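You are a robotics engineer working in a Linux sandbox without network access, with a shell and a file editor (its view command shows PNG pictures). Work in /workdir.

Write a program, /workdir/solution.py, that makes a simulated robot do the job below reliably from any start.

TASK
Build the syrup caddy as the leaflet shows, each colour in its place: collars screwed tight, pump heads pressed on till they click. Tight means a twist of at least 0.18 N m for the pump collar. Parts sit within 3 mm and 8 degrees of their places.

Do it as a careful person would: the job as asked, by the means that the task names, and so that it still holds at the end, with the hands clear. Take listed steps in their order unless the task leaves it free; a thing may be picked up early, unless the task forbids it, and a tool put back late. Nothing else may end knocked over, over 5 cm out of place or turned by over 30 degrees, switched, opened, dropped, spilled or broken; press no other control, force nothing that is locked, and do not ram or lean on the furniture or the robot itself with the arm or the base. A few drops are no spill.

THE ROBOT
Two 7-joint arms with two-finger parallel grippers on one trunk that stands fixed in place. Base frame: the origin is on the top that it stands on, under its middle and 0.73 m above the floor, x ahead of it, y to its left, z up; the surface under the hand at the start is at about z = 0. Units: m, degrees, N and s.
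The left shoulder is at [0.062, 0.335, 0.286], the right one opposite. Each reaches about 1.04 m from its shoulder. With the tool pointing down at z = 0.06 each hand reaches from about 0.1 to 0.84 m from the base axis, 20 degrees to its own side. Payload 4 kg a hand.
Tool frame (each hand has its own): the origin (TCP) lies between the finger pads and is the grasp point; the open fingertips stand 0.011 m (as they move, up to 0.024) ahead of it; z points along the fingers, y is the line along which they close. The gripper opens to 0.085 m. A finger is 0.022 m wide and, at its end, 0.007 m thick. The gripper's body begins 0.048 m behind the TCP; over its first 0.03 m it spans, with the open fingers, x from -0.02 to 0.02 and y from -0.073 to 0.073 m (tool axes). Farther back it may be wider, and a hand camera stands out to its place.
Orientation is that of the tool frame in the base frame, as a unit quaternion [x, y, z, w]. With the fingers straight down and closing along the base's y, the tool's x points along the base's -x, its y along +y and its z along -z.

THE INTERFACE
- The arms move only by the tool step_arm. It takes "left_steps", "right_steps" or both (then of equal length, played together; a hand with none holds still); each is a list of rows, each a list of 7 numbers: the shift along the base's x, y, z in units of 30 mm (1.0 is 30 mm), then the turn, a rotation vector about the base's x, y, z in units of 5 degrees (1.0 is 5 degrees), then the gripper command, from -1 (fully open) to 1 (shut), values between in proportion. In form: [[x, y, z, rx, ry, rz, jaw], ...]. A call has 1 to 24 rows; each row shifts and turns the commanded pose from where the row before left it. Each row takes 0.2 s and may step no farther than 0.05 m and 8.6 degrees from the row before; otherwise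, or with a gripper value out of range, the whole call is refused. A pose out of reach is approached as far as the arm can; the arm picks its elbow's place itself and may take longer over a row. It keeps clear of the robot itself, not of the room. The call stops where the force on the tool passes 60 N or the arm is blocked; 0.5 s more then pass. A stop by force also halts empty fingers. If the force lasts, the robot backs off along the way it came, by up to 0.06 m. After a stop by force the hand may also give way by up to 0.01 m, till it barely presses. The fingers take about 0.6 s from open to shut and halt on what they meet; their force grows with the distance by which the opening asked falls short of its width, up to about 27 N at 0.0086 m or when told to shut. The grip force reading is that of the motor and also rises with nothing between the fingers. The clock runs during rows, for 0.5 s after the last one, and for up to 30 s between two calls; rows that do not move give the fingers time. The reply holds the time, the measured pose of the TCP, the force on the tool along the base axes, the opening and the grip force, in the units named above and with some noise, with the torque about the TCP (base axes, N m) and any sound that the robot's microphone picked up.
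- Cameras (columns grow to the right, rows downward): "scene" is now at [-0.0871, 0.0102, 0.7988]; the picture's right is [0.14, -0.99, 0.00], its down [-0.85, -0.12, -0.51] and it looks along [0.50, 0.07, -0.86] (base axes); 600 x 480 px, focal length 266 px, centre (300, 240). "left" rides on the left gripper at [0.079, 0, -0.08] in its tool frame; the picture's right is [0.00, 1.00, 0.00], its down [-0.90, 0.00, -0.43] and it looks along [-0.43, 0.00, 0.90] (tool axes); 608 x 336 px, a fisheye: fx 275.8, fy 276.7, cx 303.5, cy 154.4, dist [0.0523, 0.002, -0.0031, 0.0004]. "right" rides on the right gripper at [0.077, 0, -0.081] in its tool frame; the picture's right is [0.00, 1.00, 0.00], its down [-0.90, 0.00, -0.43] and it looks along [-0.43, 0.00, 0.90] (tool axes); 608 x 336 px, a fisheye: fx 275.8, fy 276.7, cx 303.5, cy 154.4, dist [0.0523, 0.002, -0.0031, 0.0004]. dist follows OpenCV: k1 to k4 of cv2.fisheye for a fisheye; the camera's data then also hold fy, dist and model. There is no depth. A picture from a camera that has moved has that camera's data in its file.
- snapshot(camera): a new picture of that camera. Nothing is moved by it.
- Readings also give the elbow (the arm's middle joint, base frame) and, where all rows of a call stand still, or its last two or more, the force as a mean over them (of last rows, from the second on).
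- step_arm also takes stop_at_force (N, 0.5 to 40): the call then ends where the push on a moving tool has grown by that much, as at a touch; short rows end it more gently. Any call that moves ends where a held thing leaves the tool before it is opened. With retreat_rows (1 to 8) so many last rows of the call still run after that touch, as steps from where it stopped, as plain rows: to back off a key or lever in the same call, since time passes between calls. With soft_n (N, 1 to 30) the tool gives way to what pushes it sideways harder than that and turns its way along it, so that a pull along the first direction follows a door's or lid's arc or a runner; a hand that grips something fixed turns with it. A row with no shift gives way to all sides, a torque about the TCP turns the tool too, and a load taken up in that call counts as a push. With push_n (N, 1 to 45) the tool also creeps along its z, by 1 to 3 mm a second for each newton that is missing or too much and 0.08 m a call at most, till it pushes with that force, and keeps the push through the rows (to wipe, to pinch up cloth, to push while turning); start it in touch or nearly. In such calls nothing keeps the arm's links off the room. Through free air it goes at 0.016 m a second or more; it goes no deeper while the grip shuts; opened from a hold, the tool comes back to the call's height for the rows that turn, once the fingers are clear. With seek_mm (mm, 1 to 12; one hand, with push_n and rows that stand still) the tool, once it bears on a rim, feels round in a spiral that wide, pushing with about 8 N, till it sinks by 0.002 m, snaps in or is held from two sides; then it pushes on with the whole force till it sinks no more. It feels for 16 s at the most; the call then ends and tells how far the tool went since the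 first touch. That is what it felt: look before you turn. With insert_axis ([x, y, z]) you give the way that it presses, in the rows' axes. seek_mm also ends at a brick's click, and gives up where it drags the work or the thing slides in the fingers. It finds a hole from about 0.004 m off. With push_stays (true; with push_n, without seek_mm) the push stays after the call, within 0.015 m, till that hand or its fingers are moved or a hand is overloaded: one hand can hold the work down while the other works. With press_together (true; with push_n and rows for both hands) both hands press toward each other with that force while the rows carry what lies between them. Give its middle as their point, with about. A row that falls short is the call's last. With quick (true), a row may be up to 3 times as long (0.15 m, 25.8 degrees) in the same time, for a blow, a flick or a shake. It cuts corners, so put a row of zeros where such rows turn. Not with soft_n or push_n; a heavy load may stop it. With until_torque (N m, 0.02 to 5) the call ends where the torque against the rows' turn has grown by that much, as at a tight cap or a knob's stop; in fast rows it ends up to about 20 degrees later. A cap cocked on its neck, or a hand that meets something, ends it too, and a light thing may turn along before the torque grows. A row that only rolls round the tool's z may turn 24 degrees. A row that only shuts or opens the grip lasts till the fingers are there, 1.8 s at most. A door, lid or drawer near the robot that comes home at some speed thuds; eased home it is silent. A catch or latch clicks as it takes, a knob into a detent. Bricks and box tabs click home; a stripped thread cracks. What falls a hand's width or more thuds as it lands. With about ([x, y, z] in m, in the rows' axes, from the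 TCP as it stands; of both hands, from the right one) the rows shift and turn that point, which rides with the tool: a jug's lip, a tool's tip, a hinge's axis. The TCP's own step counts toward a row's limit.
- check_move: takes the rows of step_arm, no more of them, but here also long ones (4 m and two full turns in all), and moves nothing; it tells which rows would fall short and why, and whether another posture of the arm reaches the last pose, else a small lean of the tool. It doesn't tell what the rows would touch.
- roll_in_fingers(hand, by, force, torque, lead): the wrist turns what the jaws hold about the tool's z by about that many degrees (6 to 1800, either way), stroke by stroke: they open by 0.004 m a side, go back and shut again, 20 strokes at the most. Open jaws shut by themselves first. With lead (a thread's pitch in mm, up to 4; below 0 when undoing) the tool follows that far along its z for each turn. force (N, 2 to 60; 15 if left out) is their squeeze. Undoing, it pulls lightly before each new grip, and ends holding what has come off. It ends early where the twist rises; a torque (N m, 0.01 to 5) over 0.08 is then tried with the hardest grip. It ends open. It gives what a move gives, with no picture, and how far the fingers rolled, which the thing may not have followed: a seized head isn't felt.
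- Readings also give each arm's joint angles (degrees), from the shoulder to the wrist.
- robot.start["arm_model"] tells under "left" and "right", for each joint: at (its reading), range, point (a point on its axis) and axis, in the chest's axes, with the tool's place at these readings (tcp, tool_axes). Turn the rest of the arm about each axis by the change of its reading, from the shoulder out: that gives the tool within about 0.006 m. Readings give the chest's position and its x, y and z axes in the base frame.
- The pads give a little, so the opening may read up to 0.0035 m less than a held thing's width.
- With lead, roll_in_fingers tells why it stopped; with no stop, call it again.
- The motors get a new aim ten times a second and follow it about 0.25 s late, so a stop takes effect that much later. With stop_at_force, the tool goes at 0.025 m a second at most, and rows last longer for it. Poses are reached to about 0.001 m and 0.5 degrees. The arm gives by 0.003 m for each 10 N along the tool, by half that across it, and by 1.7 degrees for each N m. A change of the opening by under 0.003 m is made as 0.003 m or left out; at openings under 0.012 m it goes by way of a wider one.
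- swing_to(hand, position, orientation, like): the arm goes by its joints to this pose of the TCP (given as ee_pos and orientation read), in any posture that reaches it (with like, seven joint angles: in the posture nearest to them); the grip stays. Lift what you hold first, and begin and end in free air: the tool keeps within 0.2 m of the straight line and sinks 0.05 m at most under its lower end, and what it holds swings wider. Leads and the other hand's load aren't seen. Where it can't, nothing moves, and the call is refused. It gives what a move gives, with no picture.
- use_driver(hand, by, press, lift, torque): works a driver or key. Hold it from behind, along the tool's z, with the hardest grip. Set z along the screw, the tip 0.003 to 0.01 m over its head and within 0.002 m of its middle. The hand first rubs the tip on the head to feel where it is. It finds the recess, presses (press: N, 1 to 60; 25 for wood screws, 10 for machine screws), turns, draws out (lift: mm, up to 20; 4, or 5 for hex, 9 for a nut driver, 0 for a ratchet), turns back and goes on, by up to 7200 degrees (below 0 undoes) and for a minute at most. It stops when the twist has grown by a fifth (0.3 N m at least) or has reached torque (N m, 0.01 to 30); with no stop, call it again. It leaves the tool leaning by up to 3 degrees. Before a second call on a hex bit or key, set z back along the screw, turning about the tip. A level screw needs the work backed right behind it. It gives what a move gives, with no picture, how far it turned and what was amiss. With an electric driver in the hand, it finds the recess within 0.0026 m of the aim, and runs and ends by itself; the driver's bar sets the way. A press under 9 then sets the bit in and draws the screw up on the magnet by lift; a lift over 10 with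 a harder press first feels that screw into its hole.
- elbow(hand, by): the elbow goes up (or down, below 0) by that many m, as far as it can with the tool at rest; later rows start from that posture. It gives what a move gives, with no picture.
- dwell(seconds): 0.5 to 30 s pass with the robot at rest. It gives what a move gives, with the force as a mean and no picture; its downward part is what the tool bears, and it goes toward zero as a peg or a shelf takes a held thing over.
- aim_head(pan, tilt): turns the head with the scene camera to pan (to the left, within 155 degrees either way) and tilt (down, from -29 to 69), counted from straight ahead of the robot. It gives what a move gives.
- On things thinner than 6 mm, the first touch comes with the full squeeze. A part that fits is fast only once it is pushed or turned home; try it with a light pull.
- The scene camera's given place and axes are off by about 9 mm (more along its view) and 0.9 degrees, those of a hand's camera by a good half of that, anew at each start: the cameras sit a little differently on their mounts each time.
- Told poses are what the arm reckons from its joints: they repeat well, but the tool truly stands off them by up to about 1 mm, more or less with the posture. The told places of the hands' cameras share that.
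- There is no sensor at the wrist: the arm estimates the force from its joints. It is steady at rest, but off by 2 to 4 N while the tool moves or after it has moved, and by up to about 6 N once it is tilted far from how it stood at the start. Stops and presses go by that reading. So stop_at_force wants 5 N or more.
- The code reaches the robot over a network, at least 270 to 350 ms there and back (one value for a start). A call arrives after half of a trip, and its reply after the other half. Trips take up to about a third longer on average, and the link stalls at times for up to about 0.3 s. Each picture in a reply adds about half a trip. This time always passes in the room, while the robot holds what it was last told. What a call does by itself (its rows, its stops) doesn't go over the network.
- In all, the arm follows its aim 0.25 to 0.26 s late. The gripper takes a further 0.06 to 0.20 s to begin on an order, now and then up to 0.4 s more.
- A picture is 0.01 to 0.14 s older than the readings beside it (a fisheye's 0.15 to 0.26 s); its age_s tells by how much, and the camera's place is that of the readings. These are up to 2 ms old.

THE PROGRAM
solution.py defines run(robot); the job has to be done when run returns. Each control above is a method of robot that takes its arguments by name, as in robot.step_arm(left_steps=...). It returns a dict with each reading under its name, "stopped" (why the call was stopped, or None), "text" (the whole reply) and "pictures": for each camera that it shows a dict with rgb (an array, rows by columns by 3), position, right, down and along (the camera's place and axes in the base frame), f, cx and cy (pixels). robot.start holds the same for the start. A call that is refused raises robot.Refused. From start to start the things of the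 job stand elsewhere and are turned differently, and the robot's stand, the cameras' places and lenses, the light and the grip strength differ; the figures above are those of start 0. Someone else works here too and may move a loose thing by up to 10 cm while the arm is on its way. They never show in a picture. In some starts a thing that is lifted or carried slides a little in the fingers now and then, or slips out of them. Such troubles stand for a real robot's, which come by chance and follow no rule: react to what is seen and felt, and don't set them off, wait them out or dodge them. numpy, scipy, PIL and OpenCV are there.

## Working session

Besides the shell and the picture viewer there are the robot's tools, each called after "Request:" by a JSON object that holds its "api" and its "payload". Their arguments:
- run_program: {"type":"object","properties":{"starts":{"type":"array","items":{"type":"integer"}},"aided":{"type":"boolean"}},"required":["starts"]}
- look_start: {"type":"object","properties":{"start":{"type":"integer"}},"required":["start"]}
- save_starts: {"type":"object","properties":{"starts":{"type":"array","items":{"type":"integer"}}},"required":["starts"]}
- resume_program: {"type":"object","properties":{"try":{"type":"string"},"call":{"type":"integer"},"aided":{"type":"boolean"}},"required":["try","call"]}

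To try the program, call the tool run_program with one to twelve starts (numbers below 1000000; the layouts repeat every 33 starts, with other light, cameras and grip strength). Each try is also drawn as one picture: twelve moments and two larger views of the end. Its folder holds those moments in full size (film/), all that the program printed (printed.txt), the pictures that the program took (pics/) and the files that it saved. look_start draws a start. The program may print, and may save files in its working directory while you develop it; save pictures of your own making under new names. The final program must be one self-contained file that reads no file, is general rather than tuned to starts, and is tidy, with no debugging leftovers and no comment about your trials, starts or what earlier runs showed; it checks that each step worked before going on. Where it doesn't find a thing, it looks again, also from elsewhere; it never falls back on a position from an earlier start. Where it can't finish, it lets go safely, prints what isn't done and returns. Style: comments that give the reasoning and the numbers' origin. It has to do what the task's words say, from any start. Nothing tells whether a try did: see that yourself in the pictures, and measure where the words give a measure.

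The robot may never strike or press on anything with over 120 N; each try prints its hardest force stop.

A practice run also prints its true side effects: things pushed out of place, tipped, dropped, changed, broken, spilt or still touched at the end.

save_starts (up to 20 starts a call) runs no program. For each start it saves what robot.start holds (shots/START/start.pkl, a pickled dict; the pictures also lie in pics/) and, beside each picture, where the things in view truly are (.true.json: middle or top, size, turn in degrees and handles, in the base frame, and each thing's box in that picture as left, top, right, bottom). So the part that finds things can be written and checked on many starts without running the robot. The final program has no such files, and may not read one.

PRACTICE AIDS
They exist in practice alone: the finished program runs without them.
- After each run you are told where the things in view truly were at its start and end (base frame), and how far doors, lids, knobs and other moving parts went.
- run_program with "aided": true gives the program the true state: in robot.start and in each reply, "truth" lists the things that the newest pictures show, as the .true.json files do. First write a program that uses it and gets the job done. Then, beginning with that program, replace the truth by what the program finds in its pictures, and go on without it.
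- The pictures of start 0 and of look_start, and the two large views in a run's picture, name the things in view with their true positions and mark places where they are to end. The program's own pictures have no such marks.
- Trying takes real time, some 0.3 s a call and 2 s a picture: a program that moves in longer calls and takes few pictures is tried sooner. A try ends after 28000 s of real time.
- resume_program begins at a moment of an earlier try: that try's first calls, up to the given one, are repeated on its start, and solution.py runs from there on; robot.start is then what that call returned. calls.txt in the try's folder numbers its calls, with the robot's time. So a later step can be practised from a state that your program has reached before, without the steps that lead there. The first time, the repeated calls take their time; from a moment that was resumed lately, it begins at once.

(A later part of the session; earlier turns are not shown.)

Request:
{"api": "run_program", "payload": {"starts": [68,108,76,80,82,84,83,85,71,39,41,77], "aided": true}}

```text
start 68: the program ran to its end; ended at 1916 s after 623 calls; force stops 0; side effects: none; picture: runs/018_start68/film.png
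truly, at the start (base frame, m): syrup caddy middle [0.38, -0.05, 0.023], turned -90.0 degrees; lime pump bottle middle [0.389, 0.392, 0.053], turned -154.0 degrees; syrup pump middle [0.298, -0.261, 0.078], turned -86.0 degrees; lime name plate middle [0.392, -0.374, 0.027], turned -86.0 degrees; mango pump bottle middle [0.619, 0.272, 0.053], turned -91.0 degrees; syrup pump middle [0.384, -0.255, 0.078], turned -86.0 degrees; mango name plate middle [0.478, -0.368, 0.027], turned -86.0 degrees; ginger pump bottle middle [0.486, 0.076, 0.053], turned -13.0 degrees; syrup pump middle [0.47, -0.249, 0.078], turned -86.0 degrees; ginger name plate middle [0.306, -0.38, 0.027], turned -86.0 degrees; pump collar middle [0.269, 0.04, 0.011], turned 62.0 degrees; pump head middle [0.265, -0.449, 0.012], turned -174.0 degrees; pump collar middle [0.366, 0.144, 0.02], turned -149.0 degrees; pump head middle [0.562, -0.349, 0.012], turned 170.0 degrees; pump collar middle [0.42, 0.307, 0.02], turned 16.0 degrees; pump head middle [0.387, -0.312, 0.021], turned -86.0 degrees
truly, at the end (base frame, m): syrup caddy middle [0.38, -0.05, 0.023], turned -90.0 degrees; lime pump bottle middle [0.396, 0.038, 0.066], turned -180.0 degrees; syrup pump middle [0.397, -0.138, 0.092], turned -98.0 degrees; lime name plate middle [0.34, 0.038, 0.031], turned 90.0 degrees; mango pump bottle middle [0.397, -0.05, 0.066], turned 180.0 degrees; syrup pump middle [0.396, 0.038, 0.092], turned -20.0 degrees; mango name plate middle [0.34, -0.05, 0.031], turned -91.0 degrees; ginger pump bottle middle [0.397, -0.138, 0.066], turned 0.0 degrees; syrup pump middle [0.397, -0.05, 0.092], turned -73.0 degrees; ginger name plate middle [0.425, -0.202, 0.009], turned -1.0 degrees; pump collar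 middle [0.397, -0.138, 0.116], turned 169.0 degrees; pump head middle [0.383, 0.038, 0.162], turned -90.0 degrees; pump collar middle [0.397, -0.05, 0.116], turned 132.0 degrees; pump head middle [0.384, -0.05, 0.162], turned -90.0 degrees; pump collar middle [0.396, 0.038, 0.116], turned 7.0 degrees; pump head middle [0.384, -0.138, 0.162], turned -89.0 degrees
Trying again: the ginger plate slipped out of the fingers.
Trying again: no way was found to get the ginger plate to its place.
Trying again: the lime plate slipped out of the fingers.
Trying again: the lime plate slipped out of the fingers.
Trying again: the mango plate slipped out of the fingers.
Trying again: no way was found to get the ginger plate to its place.
Trying again: no way was found to get the ginger plate to its place.
Trying again: no way was found to get the ginger plate to its place.
Trying again: no way was found to get the ginger plate to its place.
Trying again: no way was found to get the ginger plate to its place.
Trying again: no way was found to get the ginger plate to its place.
Trying again: no way was found to get the ginger plate to its place.
Trying again: no way was found to get the ginger plate to its place.
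Stopped: the ginger plate couldn't be built in. Not done: ginger plate

start 108: the program ran to its end; ended at 2158 s after 720 calls; force stops 0; side effects: none; picture: runs/018_start108/film.png
truly, at the start (base frame, m): syrup caddy middle [0.37, 0.028, 0.023], turned -92.0 degrees; lime pump bottle middle [0.355, 0.44, 0.057], turned 108.0 degrees; syrup pump middle [0.304, -0.215, 0.078], turned -90.0 degrees; lime name plate middle [0.39, -0.334, 0.027], turned -90.0 degrees; mango pump bottle middle [0.462, 0.45, 0.057], turned -124.0 degrees; syrup pump middle [0.39, -0.215, 0.078], turned -90.0 degrees; mango name plate middle [0.476, -0.334, 0.027], turned -90.0 degrees; ginger pump bottle middle [0.188, 0.384, 0.053], turned 43.0 degrees; syrup pump middle [0.476, -0.215, 0.078], turned -90.0 degrees; ginger name plate middle [0.304, -0.334, 0.027], turned -90.0 degrees; pump collar middle [0.316, 0.227, 0.02], turned 51.0 degrees; pump head middle [0.209, -0.187, 0.012], turned 85.0 degrees; pump collar middle [0.507, 0.288, 0.017], turned -124.0 degrees; pump head middle [0.593, -0.312, 0.012], turned -34.0 degrees; pump collar middle [0.494, 0.123, 0.011], turned -89.0 degrees; pump head middle [0.389, -0.272, 0.021], turned -90.0 degrees
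truly, at the end (base frame, m): syrup caddy middle [0.37, 0.028, 0.023], turned -92.0 degrees; lime pump bottle middle [0.389, 0.115, 0.066], turned 88.0 degrees; syrup pump middle [0.384, -0.06, 0.092], turned -51.0 degrees; lime name plate middle [0.332, 0.117, 0.031], turned 88.0 degrees; mango pump bottle middle [0.386, 0.027, 0.066], turned -91.0 degrees; syrup pump middle [0.386, 0.028, 0.092], turned -77.0 degrees; mango name plate middle [0.33, 0.03, 0.031], turned -92.0 degrees; ginger pump bottle middle [0.383, -0.06, 0.066], turned -92.0 degrees; syrup pump middle [0.39, 0.115, 0.092], turned -89.0 degrees; ginger name plate middle [0.327, -0.058, 0.031], turned 88.0 degrees; pump collar middle [0.383, -0.06, 0.116], turned 91.0 degrees; pump head middle [0.377, 0.116, 0.162], turned -94.0 degrees; pump collar middle [0.389, 0.115, 0.116], turned 148.0 degrees; pump head middle [0.373, 0.028, 0.162], turned -92.0 degrees; pump collar middle [0.386, 0.027, 0.116], turned -115.0 degrees; pump head middle [0.371, -0.06, 0.162], turned -91.0 degrees
Trying again: no way was found to get the ginger bottle to its place.
Trying again: no way was found to get the ginger bottle to its place.
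Trying again: the ginger bottle slipped out of the fingers.
Trying again: the white pump slipped out of the fingers.
Trying again: the caddy isn't where it was.
Trying again: the lime bottle isn't in its socket.
Trying again: the fingers didn't close on the white pump as they should.
Trying again: the ginger plate slipped out of the fingers.
Trying again: the lime plate slipped out of the fingers.
Trying again: the mango plate slipped out of the fingers.
The caddy is built.

start 76: the program ran to its end; ended at 1730 s after 590 calls; force stops 0; side effects: none; picture: runs/018_start76/film.png
truly, at the start (base frame, m): syrup caddy middle [0.38, 0.02, 0.023], turned -80.0 degrees; lime pump bottle middle [0.189, 0.423, 0.053], turned 156.0 degrees; syrup pump middle [0.293, -0.191, 0.078], turned -92.0 degrees; lime name plate middle [0.374, -0.314, 0.027], turned -92.0 degrees; mango pump bottle middle [0.473, 0.428, 0.053], turned -58.0 degrees; syrup pump middle [0.379, -0.195, 0.078], turned -92.0 degrees; mango name plate middle [0.459, -0.317, 0.027], turned -92.0 degrees; ginger pump bottle middle [0.595, 0.288, 0.026], turned 98.0 degrees; syrup pump middle [0.465, -0.198, 0.078], turned -92.0 degrees; ginger name plate middle [0.288, -0.31, 0.027], turned -92.0 degrees; pump collar middle [0.205, 0.272, 0.011], turned 73.0 degrees; pump head middle [0.601, -0.377, 0.012], turned 40.0 degrees; pump collar middle [0.262, 0.354, 0.02], turned 94.0 degrees; pump head middle [0.583, -0.252, 0.012], turned 4.0 degrees; pump collar middle [0.292, 0.442, 0.011], turned 65.0 degrees; pump head middle [0.375, -0.252, 0.021], turned -92.0 degrees
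truly, at the end (base frame, m): syrup caddy middle [0.38, 0.02, 0.023], turned -80.0 degrees; lime pump bottle middle [0.38, 0.11, 0.066], turned 100.0 degrees; syrup pump middle [0.412, -0.064, 0.092], turned -69.0 degrees; lime name plate middle [0.324, 0.099, 0.031], turned 100.0 degrees; mango pump bottle middle [0.396, 0.023, 0.066], turned -80.0 degrees; syrup pump middle [0.379, 0.11, 0.092], turned -36.0 degrees; mango name plate middle [0.34, 0.012, 0.031], turned 100.0 degrees; ginger pump bottle middle [0.412, -0.064, 0.066], turned -170.0 degrees; syrup pump middle [0.395, 0.023, 0.092], turned -84.0 degrees; ginger name plate middle [0.356, -0.074, 0.031], turned -80.0 degrees; pump collar middle [0.412, -0.064, 0.116], turned 8.0 degrees; pump head middle [0.367, 0.108, 0.162], turned -81.0 degrees; pump collar middle [0.396, 0.023, 0.116], turned 64.0 degrees; pump head middle [0.382, 0.021, 0.162], turned -80.0 degrees; pump collar middle [0.38, 0.11, 0.116], turned -39.0 degrees; pump head middle [0.399, -0.066, 0.162], turned -79.0 degrees
Trying again: no way was found to get the ginger bottle to its place.
Trying again: no way was found to get the ginger bottle to its place.
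Trying again: the ginger plate slipped out of the fingers.
Trying again: no way was found to get the ginger plate to its place.
Trying again: no way was found to get the ginger plate to its place.
Trying again: the lime plate slipped out of the fingers.
Trying again: the mango plate slipped out of the fingers.
The caddy is built.

start 80: the program ran to its end; ended at 1148 s after 338 calls; force stops 0; side effects: none; picture: runs/018_start80/film.png
truly, at the start (base frame, m): syrup caddy middle [0.374, -0.012, 0.023], turned -92.0 degrees; lime pump bottle middle [0.259, 0.44, 0.053], turned 149.0 degrees; syrup pump middle [0.304, -0.215, 0.078], turned -90.0 degrees; lime name plate middle [0.39, -0.334, 0.027], turned -90.0 degrees; mango pump bottle middle [0.159, 0.35, 0.053], turned -75.0 degrees; syrup pump middle [0.39, -0.215, 0.078], turned -90.0 degrees; mango name plate middle [0.476, -0.334, 0.027], turned -90.0 degrees; ginger pump bottle middle [0.441, 0.354, 0.062], turned 94.0 degrees; syrup pump middle [0.476, -0.215, 0.078], turned -90.0 degrees; ginger name plate middle [0.304, -0.334, 0.027], turned -90.0 degrees; pump collar middle [0.256, -0.108, 0.011], turned 23.0 degrees; pump head middle [0.598, -0.25, 0.012], turned 148.0 degrees; pump collar middle [0.301, 0.349, 0.02], turned 116.0 degrees; pump head middle [0.458, -0.423, 0.012], turned -91.0 degrees; pump collar middle [0.386, 0.172, 0.015], turned -54.0 degrees; pump head middle [0.389, -0.272, 0.021], turned -90.0 degrees
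truly, at the end (base frame, m): syrup caddy middle [0.374, -0.012, 0.023], turned -92.0 degrees; lime pump bottle middle [0.394, 0.075, 0.066], turned 88.0 degrees; syrup pump middle [0.387, -0.1, 0.092], turned -106.0 degrees; lime name plate middle [0.39, -0.334, 0.027], turned -90.0 degrees; mango pump bottle middle [0.39, -0.013, 0.066], turned 88.0 degrees; syrup pump middle [0.39, -0.215, 0.078], turned -90.0 degrees; mango name plate middle [0.476, -0.334, 0.027], turned -90.0 degrees; ginger pump bottle middle [0.387, -0.1, 0.066], turned 88.0 degrees; syrup pump middle [0.508, -0.065, 0.011], turned 133.0 degrees; ginger name plate middle [0.304, -0.334, 0.027], turned -90.0 degrees; pump collar middle [0.256, -0.108, 0.011], turned 23.0 degrees; pump head middle [0.598, -0.25, 0.012], turned 148.0 degrees; pump collar middle [0.301, 0.349, 0.02], turned 116.0 degrees; pump head middle [0.458, -0.423, 0.012], turned -91.0 degrees; pump collar middle [0.386, 0.172, 0.015], turned -54.0 degrees; pump head middle [0.389, -0.272, 0.021], turned -90.0 degrees
Trying again: the left hand was stopped: stopped in row 4 (left hand): the force on the to
Trying again: the left hand was stopped: stopped in row 3 (left hand): the force on the to
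Trying again: the white pump slipped out of the fingers.
Trying again: the white pump can't be found.
Trying again: the white pump can't be found.
Trying again: no free way for the right arm.
Trying again: no free way for the right arm.
Trying again: no free way for the right arm.
Trying again: no free way for the right arm.
Trying again: no free way for the right arm.
Trying again: no free way for the right arm.
Trying again: no free way for the right arm.
Stopped: the white pump couldn't be built in. Not done: white pump, white pump, black collar, black collar, black collar, lime head, mango head, g

start 82: the program ran to its end; ended at 1686 s after 591 calls; force stops 0; side effects: none; picture: runs/018_start82/film.png
truly, at the start (base frame, m): syrup caddy middle [0.403, 0.002, 0.023], turned -100.0 degrees; lime pump bottle middle [0.275, 0.312, 0.062], turned 79.0 degrees; syrup pump middle [0.282, -0.22, 0.078], turned -90.0 degrees; lime name plate middle [0.368, -0.339, 0.027], turned -90.0 degrees; mango pump bottle middle [0.328, 0.44, 0.053], turned -43.0 degrees; syrup pump middle [0.368, -0.22, 0.078], turned -90.0 degrees; mango name plate middle [0.454, -0.338, 0.027], turned -90.0 degrees; ginger pump bottle middle [0.435, 0.434, 0.053], turned -83.0 degrees; syrup pump middle [0.454, -0.219, 0.078], turned -90.0 degrees; ginger name plate middle [0.282, -0.339, 0.027], turned -90.0 degrees; pump collar middle [0.223, -0.016, 0.011], turned -32.0 degrees; pump head middle [0.557, -0.359, 0.012], turned 143.0 degrees; pump collar middle [0.458, 0.196, 0.02], turned 168.0 degrees; pump head middle [0.39, -0.416, 0.012], turned -92.0 degrees; pump collar middle [0.621, 0.274, 0.011], turned 17.0 degrees; pump head middle [0.367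, -0.277, 0.021], turned -90.0 degrees
truly, at the end (base frame, m): syrup caddy middle [0.403, 0.002, 0.023], turned -100.0 degrees; lime pump bottle middle [0.435, 0.086, 0.066], turned -10.0 degrees; syrup pump middle [0.404, -0.087, 0.092], turned -74.0 degrees; lime name plate middle [0.379, 0.096, 0.031], turned 80.0 degrees; mango pump bottle middle [0.42, -0.001, 0.066], turned -100.0 degrees; syrup pump middle [0.42, -0.001, 0.092], turned -88.0 degrees; mango name plate middle [0.364, 0.009, 0.031], turned 80.0 degrees; ginger pump bottle middle [0.404, -0.088, 0.066], turned 170.0 degrees; syrup pump middle [0.435, 0.085, 0.092], turned -26.0 degrees; ginger name plate middle [0.349, -0.077, 0.031], turned -101.0 degrees; pump collar middle [0.404, -0.088, 0.116], turned -51.0 degrees; pump head middle [0.422, 0.088, 0.162], turned -102.0 degrees; pump collar middle [0.42, -0.001, 0.116], turned -110.0 degrees; pump head middle [0.407, 0.001, 0.162], turned -99.0 degrees; pump collar middle [0.435, 0.086, 0.116], turned -7.0 degrees; pump head middle [0.391, -0.085, 0.162], turned -100.0 degrees
Trying again: the lime bottle slipped out of the fingers.
Trying again: the caddy isn't where it was.
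Trying again: the ginger plate slipped out of the fingers.
Trying again: the lime plate slipped out of the fingers.
Trying again: the mango plate slipped out of the fingers.
The caddy is built.

start 84: the program ran to its end; ended at 1725 s after 575 calls; force stops 0; side effects: none; picture: runs/018_start84/film.png
truly, at the start (base frame, m): syrup caddy middle [0.396, 0.029, 0.023], turned -88.0 degrees; lime pump bottle middle [0.53, 0.427, 0.053], turned -122.0 degrees; syrup pump middle [0.266, -0.231, 0.078], turned -82.0 degrees; lime name plate middle [0.368, -0.337, 0.027], turned -82.0 degrees; mango pump bottle middle [0.552, 0.31, 0.053], turned 179.0 degrees; syrup pump middle [0.351, -0.219, 0.078], turned -82.0 degrees; mango name plate middle [0.453, -0.324, 0.027], turned -82.0 degrees; ginger pump bottle middle [0.433, 0.266, 0.062], turned 19.0 degrees; syrup pump middle [0.436, -0.206, 0.078], turned -82.0 degrees; ginger name plate middle [0.283, -0.349, 0.027], turned -82.0 degrees; pump collar middle [0.256, 0.06, 0.011], turned 116.0 degrees; pump head middle [0.482, -0.278, 0.021], turned 2.0 degrees; pump collar middle [0.389, 0.413, 0.016], turned -117.0 degrees; pump head middle [0.621, -0.265, 0.012], turned 73.0 degrees; pump collar middle [0.44, 0.347, 0.02], turned -72.0 degrees; pump head middle [0.358, -0.275, 0.021], turned -82.0 degrees
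truly, at the end (base frame, m): syrup caddy middle [0.397, 0.029, 0.023], turned -89.0 degrees; lime pump bottle middle [0.411, 0.118, 0.066], turned -179.0 degrees; syrup pump middle [0.415, -0.059, 0.092], turned -66.0 degrees; lime name plate middle [0.355, 0.116, 0.031], turned 90.0 degrees; mango pump bottle middle [0.413, 0.03, 0.066], turned -179.0 degrees; syrup pump middle [0.412, 0.118, 0.092], turned -11.0 degrees; mango name plate middle [0.357, 0.029, 0.031], turned 90.0 degrees; ginger pump bottle middle [0.415, -0.059, 0.066], turned 1.0 degrees; syrup pump middle [0.413, 0.03, 0.092], turned -38.0 degrees; ginger name plate middle [0.358, -0.06, 0.031], turned -89.0 degrees; pump collar middle [0.413, 0.03, 0.116], turned 58.0 degrees; pump head middle [0.399, 0.118, 0.162], turned -90.0 degrees; pump collar middle [0.411, 0.118, 0.116], turned -59.0 degrees; pump head middle [0.4, 0.03, 0.162], turned -90.0 degrees; pump collar middle [0.415, -0.059, 0.116], turned -149.0 degrees; pump head middle [0.402, -0.059, 0.162], turned -88.0 degrees
Trying again: the ginger plate slipped out of the fingers.
Trying again: no way was found to get the ginger plate to its place.
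Trying again: no way was found to get the ginger plate to its place.
Trying again: the lime plate slipped out of the fingers.
Trying again: the mango plate slipped out of the fingers.
The caddy is built.

start 83: the program ran to its end; ended at 1757 s after 592 calls; force stops 0; side effects: none; picture: runs/018_start83/film.png
truly, at the start (base frame, m): syrup caddy middle [0.401, 0.034, 0.023], turned -90.0 degrees; lime pump bottle middle [0.613, 0.333, 0.053], turned 139.0 degrees; syrup pump middle [0.304, -0.165, 0.078], turned -90.0 degrees; lime name plate middle [0.39, -0.284, 0.027], turned -90.0 degrees; mango pump bottle middle [0.287, 0.456, 0.062], turned 110.0 degrees; syrup pump middle [0.39, -0.165, 0.078], turned -90.0 degrees; mango name plate middle [0.476, -0.284, 0.027], turned -90.0 degrees; ginger pump bottle middle [0.391, 0.442, 0.062], turned 2.0 degrees; syrup pump middle [0.476, -0.165, 0.078], turned -90.0 degrees; ginger name plate middle [0.304, -0.284, 0.027], turned -90.0 degrees; pump collar middle [0.28, 0.066, 0.011], turned -81.0 degrees; pump head middle [0.475, -0.38, 0.012], turned -125.0 degrees; pump collar middle [0.455, 0.317, 0.02], turned -119.0 degrees; pump head middle [0.577, -0.24, 0.012], turned -160.0 degrees; pump collar middle [0.169, 0.336, 0.011], turned 60.0 degrees; pump head middle [0.389, -0.222, 0.021], turned -90.0 degrees
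truly, at the end (base frame, m): syrup caddy middle [0.401, 0.034, 0.023], turned -89.0 degrees; lime pump bottle middle [0.416, 0.122, 0.066], turned 91.0 degrees; syrup pump middle [0.417, 0.034, 0.092], turned -56.0 degrees; lime name plate middle [0.36, 0.121, 0.031], turned 91.0 degrees; mango pump bottle middle [0.417, 0.034, 0.066], turned 90.0 degrees; syrup pump middle [0.417, -0.055, 0.092], turned -84.0 degrees; mango name plate middle [0.36, 0.034, 0.031], turned 90.0 degrees; ginger pump bottle middle [0.418, -0.054, 0.066], turned -90.0 degrees; syrup pump middle [0.417, 0.123, 0.092], turned -36.0 degrees; ginger name plate middle [0.362, -0.054, 0.031], turned -90.0 degrees; pump collar middle [0.418, -0.054, 0.116], turned 45.0 degrees; pump head middle [0.404, 0.122, 0.162], turned -88.0 degrees; pump collar middle [0.417, 0.034, 0.116], turned -118.0 degrees; pump head middle [0.404, 0.034, 0.162], turned -91.0 degrees; pump collar middle [0.416, 0.122, 0.116], turned 31.0 degrees; pump head middle [0.404, -0.055, 0.162], turned -88.0 degrees
Trying again: the ginger bottle slipped out of the fingers.
Trying again: the mango bottle slipped out of the fingers.
Trying again: the white pump slipped out of the fingers.
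Trying again: the white pump slipped out of the fingers.
Trying again: the black collar slipped out of the fingers.
Trying again: the black collar slipped out of the fingers.
Trying again: the mango head slipped out of the fingers.
Trying again: swing_to was refused: it found no way there; nothing moved.
Trying again: swing_to was refused: it found no way there; nothing moved.
The caddy is built.

start 85: the program ran to its end; ended at 361 s after 127 calls; force stops 0; side effects: none; picture: runs/018_start85/film.png
truly, at the start (base frame, m): syrup caddy middle [0.38, 0.0, 0.023], turned -90.0 degrees; lime pump bottle middle [0.183, 0.32, 0.053], turned -98.0 degrees; syrup pump middle [0.304, -0.215, 0.078], turned -90.0 degrees; lime name plate middle [0.39, -0.334, 0.027], turned -90.0 degrees; mango pump bottle middle [0.44, 0.324, 0.062], turned -113.0 degrees; syrup pump middle [0.39, -0.215, 0.078], turned -90.0 degrees; mango name plate middle [0.476, -0.334, 0.027], turned -90.0 degrees; ginger pump bottle middle [0.361, 0.224, 0.062], turned -54.0 degrees; syrup pump middle [0.476, -0.215, 0.078], turned -90.0 degrees; ginger name plate middle [0.304, -0.334, 0.027], turned -90.0 degrees; pump collar middle [0.182, -0.027, 0.011], turned 40.0 degrees; pump head middle [0.485, -0.098, 0.012], turned -66.0 degrees; pump collar middle [0.298, 0.439, 0.011], turned 122.0 degrees; pump head middle [0.2, -0.197, 0.012], turned -98.0 degrees; pump collar middle [0.485, 0.19, 0.02], turned -91.0 degrees; pump head middle [0.389, -0.272, 0.021], turned -90.0 degrees
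truly, at the end (base frame, m): syrup caddy middle [0.38, 0.0, 0.023], turned -90.0 degrees; lime pump bottle middle [0.396, 0.088, 0.066], turned -90.0 degrees; syrup pump middle [0.304, -0.215, 0.078], turned -90.0 degrees; lime name plate middle [0.39, -0.334, 0.027], turned -90.0 degrees; mango pump bottle middle [0.395, 0.185, 0.034], turned 92.0 degrees; syrup pump middle [0.39, -0.215, 0.078], turned -90.0 degrees; mango name plate middle [0.476, -0.334, 0.027], turned -90.0 degrees; ginger pump bottle middle [0.396, -0.088, 0.066], turned -90.0 degrees; syrup pump middle [0.476, -0.215, 0.078], turned -90.0 degrees; ginger name plate middle [0.304, -0.334, 0.027], turned -90.0 degrees; pump collar middle [0.182, -0.027, 0.011], turned 40.0 degrees; pump head middle [0.485, -0.098, 0.012], turned -66.0 degrees; pump collar middle [0.298, 0.439, 0.011], turned 122.0 degrees; pump head middle [0.2, -0.197, 0.012], turned -98.0 degrees; pump collar middle [0.485, 0.19, 0.02], turned -91.0 degrees; pump head middle [0.389, -0.272, 0.021], turned -90.0 degrees
Trying again: the lime bottle slipped out of the fingers.
Trying again: the mango bottle slipped out of the fingers.
Trying again: no free way for the left arm.
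Trying again: no free way for the left arm.
Trying again: no free way for the left arm.
Trying again: no free way for the left arm.
Trying again: no free way for the left arm.
Trying again: no free way for the left arm.
Trying again: no free way for the left arm.
Trying again: no free way for the left arm.
Trying again: no free way for the left arm.
Stopped: the mango bottle couldn't be built in. Not done: mango bottle, white pump, white pump, white pump, black collar, black collar, black collar

start 71: the program ran to its end; ended at 2272 s after 778 calls; force stops 0; side effects: none; picture: runs/018_start71/film.png
truly, at the start (base frame, m): syrup caddy middle [0.369, -0.009, 0.023], turned -90.0 degrees; lime pump bottle middle [0.215, 0.39, 0.053], turned 107.0 degrees; syrup pump middle [0.304, -0.215, 0.078], turned -90.0 degrees; lime name plate middle [0.39, -0.334, 0.027], turned -90.0 degrees; mango pump bottle middle [0.416, 0.418, 0.058], turned -49.0 degrees; syrup pump middle [0.39, -0.215, 0.078], turned -90.0 degrees; mango name plate middle [0.476, -0.334, 0.027], turned -90.0 degrees; ginger pump bottle middle [0.354, 0.215, 0.062], turned 67.0 degrees; syrup pump middle [0.476, -0.215, 0.078], turned -90.0 degrees; ginger name plate middle [0.304, -0.334, 0.027], turned -90.0 degrees; pump collar middle [0.254, 0.274, 0.018], turned 153.0 degrees; pump head middle [0.572, -0.294, 0.012], turned -32.0 degrees; pump collar middle [0.483, 0.114, 0.011], turned 110.0 degrees; pump head middle [0.101, -0.184, 0.012], turned 45.0 degrees; pump collar middle [0.433, 0.179, 0.016], turned -106.0 degrees; pump head middle [0.389, -0.272, 0.021], turned -90.0 degrees
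truly, at the end (base frame, m): syrup caddy middle [0.369, -0.009, 0.023], turned -91.0 degrees; lime pump bottle middle [0.386, 0.079, 0.066], turned -1.0 degrees; syrup pump middle [0.384, -0.096, 0.092], turned -112.0 degrees; lime name plate middle [0.33, 0.08, 0.031], turned 89.0 degrees; mango pump bottle middle [0.385, -0.009, 0.066], turned -91.0 degrees; syrup pump middle [0.386, 0.079, 0.092], turned -38.0 degrees; mango name plate middle [0.329, -0.008, 0.031], turned 89.0 degrees; ginger pump bottle middle [0.384, -0.097, 0.066], turned 180.0 degrees; syrup pump middle [0.385, -0.009, 0.092], turned -34.0 degrees; ginger name plate middle [0.328, -0.096, 0.031], turned 89.0 degrees; pump collar middle [0.386, 0.079, 0.116], turned 86.0 degrees; pump head middle [0.373, 0.079, 0.162], turned -91.0 degrees; pump collar middle [0.385, -0.009, 0.116], turned 64.0 degrees; pump head middle [0.372, -0.009, 0.162], turned -91.0 degrees; pump collar middle [0.384, -0.097, 0.116], turned -164.0 degrees; pump head middle [0.371, -0.096, 0.162], turned -91.0 degrees
Trying again: the ginger bottle slipped out of the fingers.
Trying again: the ginger bottle slipped out of the fingers.
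Trying again: no way was found to get the ginger bottle to its place.
Trying again: the lime bottle slipped out of the fingers.
Trying again: no way was found to get the ginger bottle to its place.
Trying again: the fingers didn't close on the ginger bottle as they should.
Trying again: the fingers didn't close on the ginger bottle as they should.
Trying again: the fingers didn't close on the ginger bottle as they should.
Trying again: the fingers didn't close on the ginger bottle as they should.
Trying again: the white pump slipped out of the fingers.
Trying again: the left hand was stopped: stopped in row 13 (left hand): the force on the t
Trying again: the left hand was stopped: stopped in row 12 (left hand): the force on the t
Trying again: the caddy isn't where it was.
Trying again: the white pump slipped out of the fingers.
Trying again: the black collar slipped out of the fingers.
Trying again: the mango head slipped out of the fingers.
Trying again: no way was found to get the mango head to its place.
The caddy is built.

start 39: the program ran to its end; ended at 293 s after 92 calls; force stops 0; side effects: none; picture: runs/018_start39/film.png
truly, at the start (base frame, m): syrup caddy middle [0.372, 0.006, 0.023], turned -98.0 degrees; lime pump bottle middle [0.601, 0.283, 0.053], turned -12.0 degrees; syrup pump middle [0.304, -0.215, 0.078], turned -90.0 degrees; lime name plate middle [0.39, -0.334, 0.027], turned -90.0 degrees; mango pump bottle middle [0.474, 0.285, 0.062], turned 113.0 degrees; syrup pump middle [0.39, -0.215, 0.078], turned -90.0 degrees; mango name plate middle [0.476, -0.334, 0.027], turned -90.0 degrees; ginger pump bottle middle [0.457, 0.442, 0.026], turned 90.0 degrees; syrup pump middle [0.476, -0.215, 0.078],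 turned -90.0 degrees; ginger name plate middle [0.304, -0.334, 0.027], turned -90.0 degrees; pump collar middle [0.195, -0.031, 0.011], turned -116.0 degrees; pump head middle [0.392, -0.418, 0.012], turned -27.0 degrees; pump collar middle [0.509, 0.208, 0.02], turned -104.0 degrees; pump head middle [0.588, -0.351, 0.012], turned 148.0 degrees; pump collar middle [0.175, 0.309, 0.011], turned -97.0 degrees; pump head middle [0.389, -0.272, 0.021], turned -90.0 degrees
truly, at the end (base frame, m): syrup caddy middle [0.372, 0.006, 0.023], turned -98.0 degrees; lime pump bottle middle [0.481, 0.134, 0.053], turned -9.0 degrees; syrup pump middle [0.304, -0.215, 0.078], turned -90.0 degrees; lime name plate middle [0.39, -0.334, 0.027], turned -90.0 degrees; mango pump bottle middle [0.474, 0.285, 0.062], turned 113.0 degrees; syrup pump middle [0.39, -0.215, 0.078], turned -90.0 degrees; mango name plate middle [0.476, -0.334, 0.027], turned -90.0 degrees; ginger pump bottle middle [0.376, -0.083, 0.066], turned -98.0 degrees; syrup pump middle [0.476, -0.215, 0.078], turned -90.0 degrees; ginger name plate middle [0.304, -0.334, 0.027], turned -90.0 degrees; pump collar middle [0.195, -0.031, 0.011], turned -116.0 degrees; pump head middle [0.392, -0.418, 0.012], turned -27.0 degrees; pump collar middle [0.509, 0.208, 0.02], turned -104.0 degrees; pump head middle [0.588, -0.351, 0.012], turned 148.0 degrees; pump collar middle [0.175, 0.309, 0.011], turned -97.0 degrees; pump head middle [0.389, -0.272, 0.021], turned -90.0 degrees
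Trying again: the lime bottle slipped out of the fingers.
Trying again: no free way for the left arm.
Trying again: no free way for the left arm.
Trying again: no free way for the left arm.
Trying again: no free way for the left arm.
Trying again: no free way for the left arm.
Trying again: no free way for the left arm.
Trying again: no free way for the left arm.
Trying again: no free way for the left arm.
Trying again: no free way for the left arm.
Stopped: the lime bottle couldn't be built in. Not done: lime bottle, mango bottle, white pump, white pump, white pump, black collar, black collar,

start 41: the program ran to its end; ended at 2090 s after 715 calls; force stops 0; side effects: none; picture: runs/018_start41/film.png
truly, at the start (base frame, m): syrup caddy middle [0.32, 0.059, 0.023], turned -88.0 degrees; lime pump bottle middle [0.542, 0.378, 0.053], turned -113.0 degrees; syrup pump middle [0.264, -0.149, 0.078], turned -90.0 degrees; lime name plate middle [0.349, -0.269, 0.027], turned -90.0 degrees; mango pump bottle middle [0.364, 0.388, 0.062], turned -151.0 degrees; syrup pump middle [0.35, -0.15, 0.078], turned -90.0 degrees; mango name plate middle [0.435, -0.269, 0.027], turned -90.0 degrees; ginger pump bottle middle [0.324, 0.493, 0.057], turned 101.0 degrees; syrup pump middle [0.436, -0.15, 0.078], turned -90.0 degrees; ginger name plate middle [0.263, -0.268, 0.027], turned -90.0 degrees; pump collar middle [0.217, 0.286, 0.02], turned -140.0 degrees; pump head middle [0.434, 0.009, 0.012], turned -95.0 degrees; pump collar middle [0.212, 0.463, 0.017], turned -37.0 degrees; pump head middle [0.233, -0.35, 0.012], turned 119.0 degrees; pump collar middle [0.376, 0.3, 0.02], turned 103.0 degrees; pump head middle [0.349, -0.207,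 0.021], turned -90.0 degrees
truly, at the end (base frame, m): syrup caddy middle [0.32, 0.059, 0.023], turned -88.0 degrees; lime pump bottle middle [0.334, 0.147, 0.066], turned -178.0 degrees; syrup pump middle [0.337, 0.06, 0.092], turned -157.0 degrees; lime name plate middle [0.278, 0.145, 0.031], turned 92.0 degrees; mango pump bottle middle [0.337, 0.059, 0.066], turned 92.0 degrees; mango name plate middle [0.28, 0.058, 0.031], turned 91.0 degrees; ginger pump bottle middle [0.339, -0.029, 0.066], turned 92.0 degrees; syrup pump middle [0.334, 0.146, 0.092], turned -21.0 degrees; ginger name plate middle [0.283, -0.03, 0.031], turned 92.0 degrees; pump collar middle [0.337, 0.059, 0.116], turned 138.0 degrees; pump head middle [0.321, 0.146, 0.162], turned -90.0 degrees; pump collar middle [0.334, 0.147, 0.116], turned -6.0 degrees; pump head middle [0.324, 0.059, 0.162], turned -88.0 degrees; pump collar middle [0.339, -0.029, 0.116], turned 143.0 degrees; pump head middle [0.326, -0.03, 0.162], turned -87.0 degrees
Trying again: the ginger bottle slipped out of the fingers.
Trying again: the white pump slipped out of the fingers.
Trying again: no way was found to get the white pump to its place.
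Trying again: the caddy isn't where it was.
Trying again: the black collar slipped out of the fingers.
Trying again: the ginger head slipped out of the fingers.
Trying again: the lime head slipped out of the fingers.
Trying again: the mango head slipped out of the fingers.
Trying again: the fingers didn't close on the ginger plate as they should.
Trying again: the fingers didn't close on the lime plate as they should.
The caddy is built.

start 77: the program ran to its end; ended at 2014 s after 699 calls; force stops 0; side effects: none; picture: runs/018_start77/film.png
truly, at the start (base frame, m): syrup caddy middle [0.324, 0.039, 0.023], turned -92.0 degrees; lime pump bottle middle [0.206, 0.496, 0.026], turned 145.0 degrees; syrup pump middle [0.254, -0.165, 0.078], turned -90.0 degrees; lime name plate middle [0.34, -0.284, 0.027], turned -90.0 degrees; mango pump bottle middle [0.508, 0.448, 0.026], turned 22.0 degrees; syrup pump middle [0.34, -0.165, 0.078], turned -90.0 degrees; mango name plate middle [0.426, -0.284, 0.027], turned -90.0 degrees; ginger pump bottle middle [0.15, 0.453, 0.057], turned 87.0 degrees; syrup pump middle [0.426, -0.165, 0.078], turned -90.0 degrees; ginger name plate middle [0.254, -0.284, 0.027], turned -90.0 degrees; pump collar middle [0.264, 0.23, 0.015], turned 120.0 degrees; pump head middle [0.423, -0.032, 0.012], turned -156.0 degrees; pump collar middle [0.347, 0.24, 0.016], turned 69.0 degrees; pump head middle [0.192, -0.108, 0.012], turned 171.0 degrees; pump collar middle [0.426, 0.151, 0.011], turned -26.0 degrees; pump head middle [0.339, -0.222, 0.021], turned -90.0 degrees
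truly, at the end (base frame, m): syrup caddy middle [0.324, 0.039, 0.023], turned -92.0 degrees; lime pump bottle middle [0.344, 0.127, 0.066], turned -2.0 degrees; lime name plate middle [0.287, 0.128, 0.031], turned 88.0 degrees; mango pump bottle middle [0.341, 0.039, 0.066], turned -2.0 degrees; syrup pump middle [0.341, 0.039, 0.092], turned -106.0 degrees; mango name plate middle [0.284, 0.04, 0.031], turned 88.0 degrees; ginger pump bottle middle [0.338, -0.05, 0.066], turned 178.0 degrees; syrup pump middle [0.344, 0.127, 0.092], turned -33.0 degrees; ginger name plate middle [0.282, -0.047, 0.031], turned 89.0 degrees; pump collar middle [0.338, -0.05, 0.116], turned -15.0 degrees; pump head middle [0.331, 0.128, 0.162], turned -94.0 degrees; pump collar middle [0.341, 0.039, 0.116], turned -19.0 degrees; pump head middle [0.328, 0.04, 0.162], turned -97.0 degrees; pump collar middle [0.344, 0.127, 0.116], turned 96.0 degrees; pump head middle [0.326, -0.05, 0.162], turned -92.0 degrees
Trying again: the white pump slipped out of the fingers.
Trying again: the white pump slipped out of the fingers.
Trying again: the black collar slipped out of the fingers.
Trying again: swing_to was refused: it found no way there; nothing moved.
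Trying again: the black collar slipped out of the fingers.
Trying again: swing_to was refused: it found no way there; nothing moved.
Trying again: the lime head slipped out of the fingers.
Trying again: the mango head slipped out of the fingers.
The caddy is built.
```

```bash
cd /workdir && wc -l src/*.py && ls runs | tail -15
```

```text
   137 src/p0_geometry.py
   118 src/p1_things.py
   135 src/p2_view.py
   280 src/p3_fit.py
   334 src/p4_world.py
   245 src/p5_arm.py
   289 src/p6_plan.py
   600 src/p7_job.py
  2138 total
017_start73
017_start79
017_start88
018_start108
018_start39
018_start41
018_start68
018_start71
018_start76
018_start77
018_start80
018_start82
018_start83
018_start84
018_start85
```

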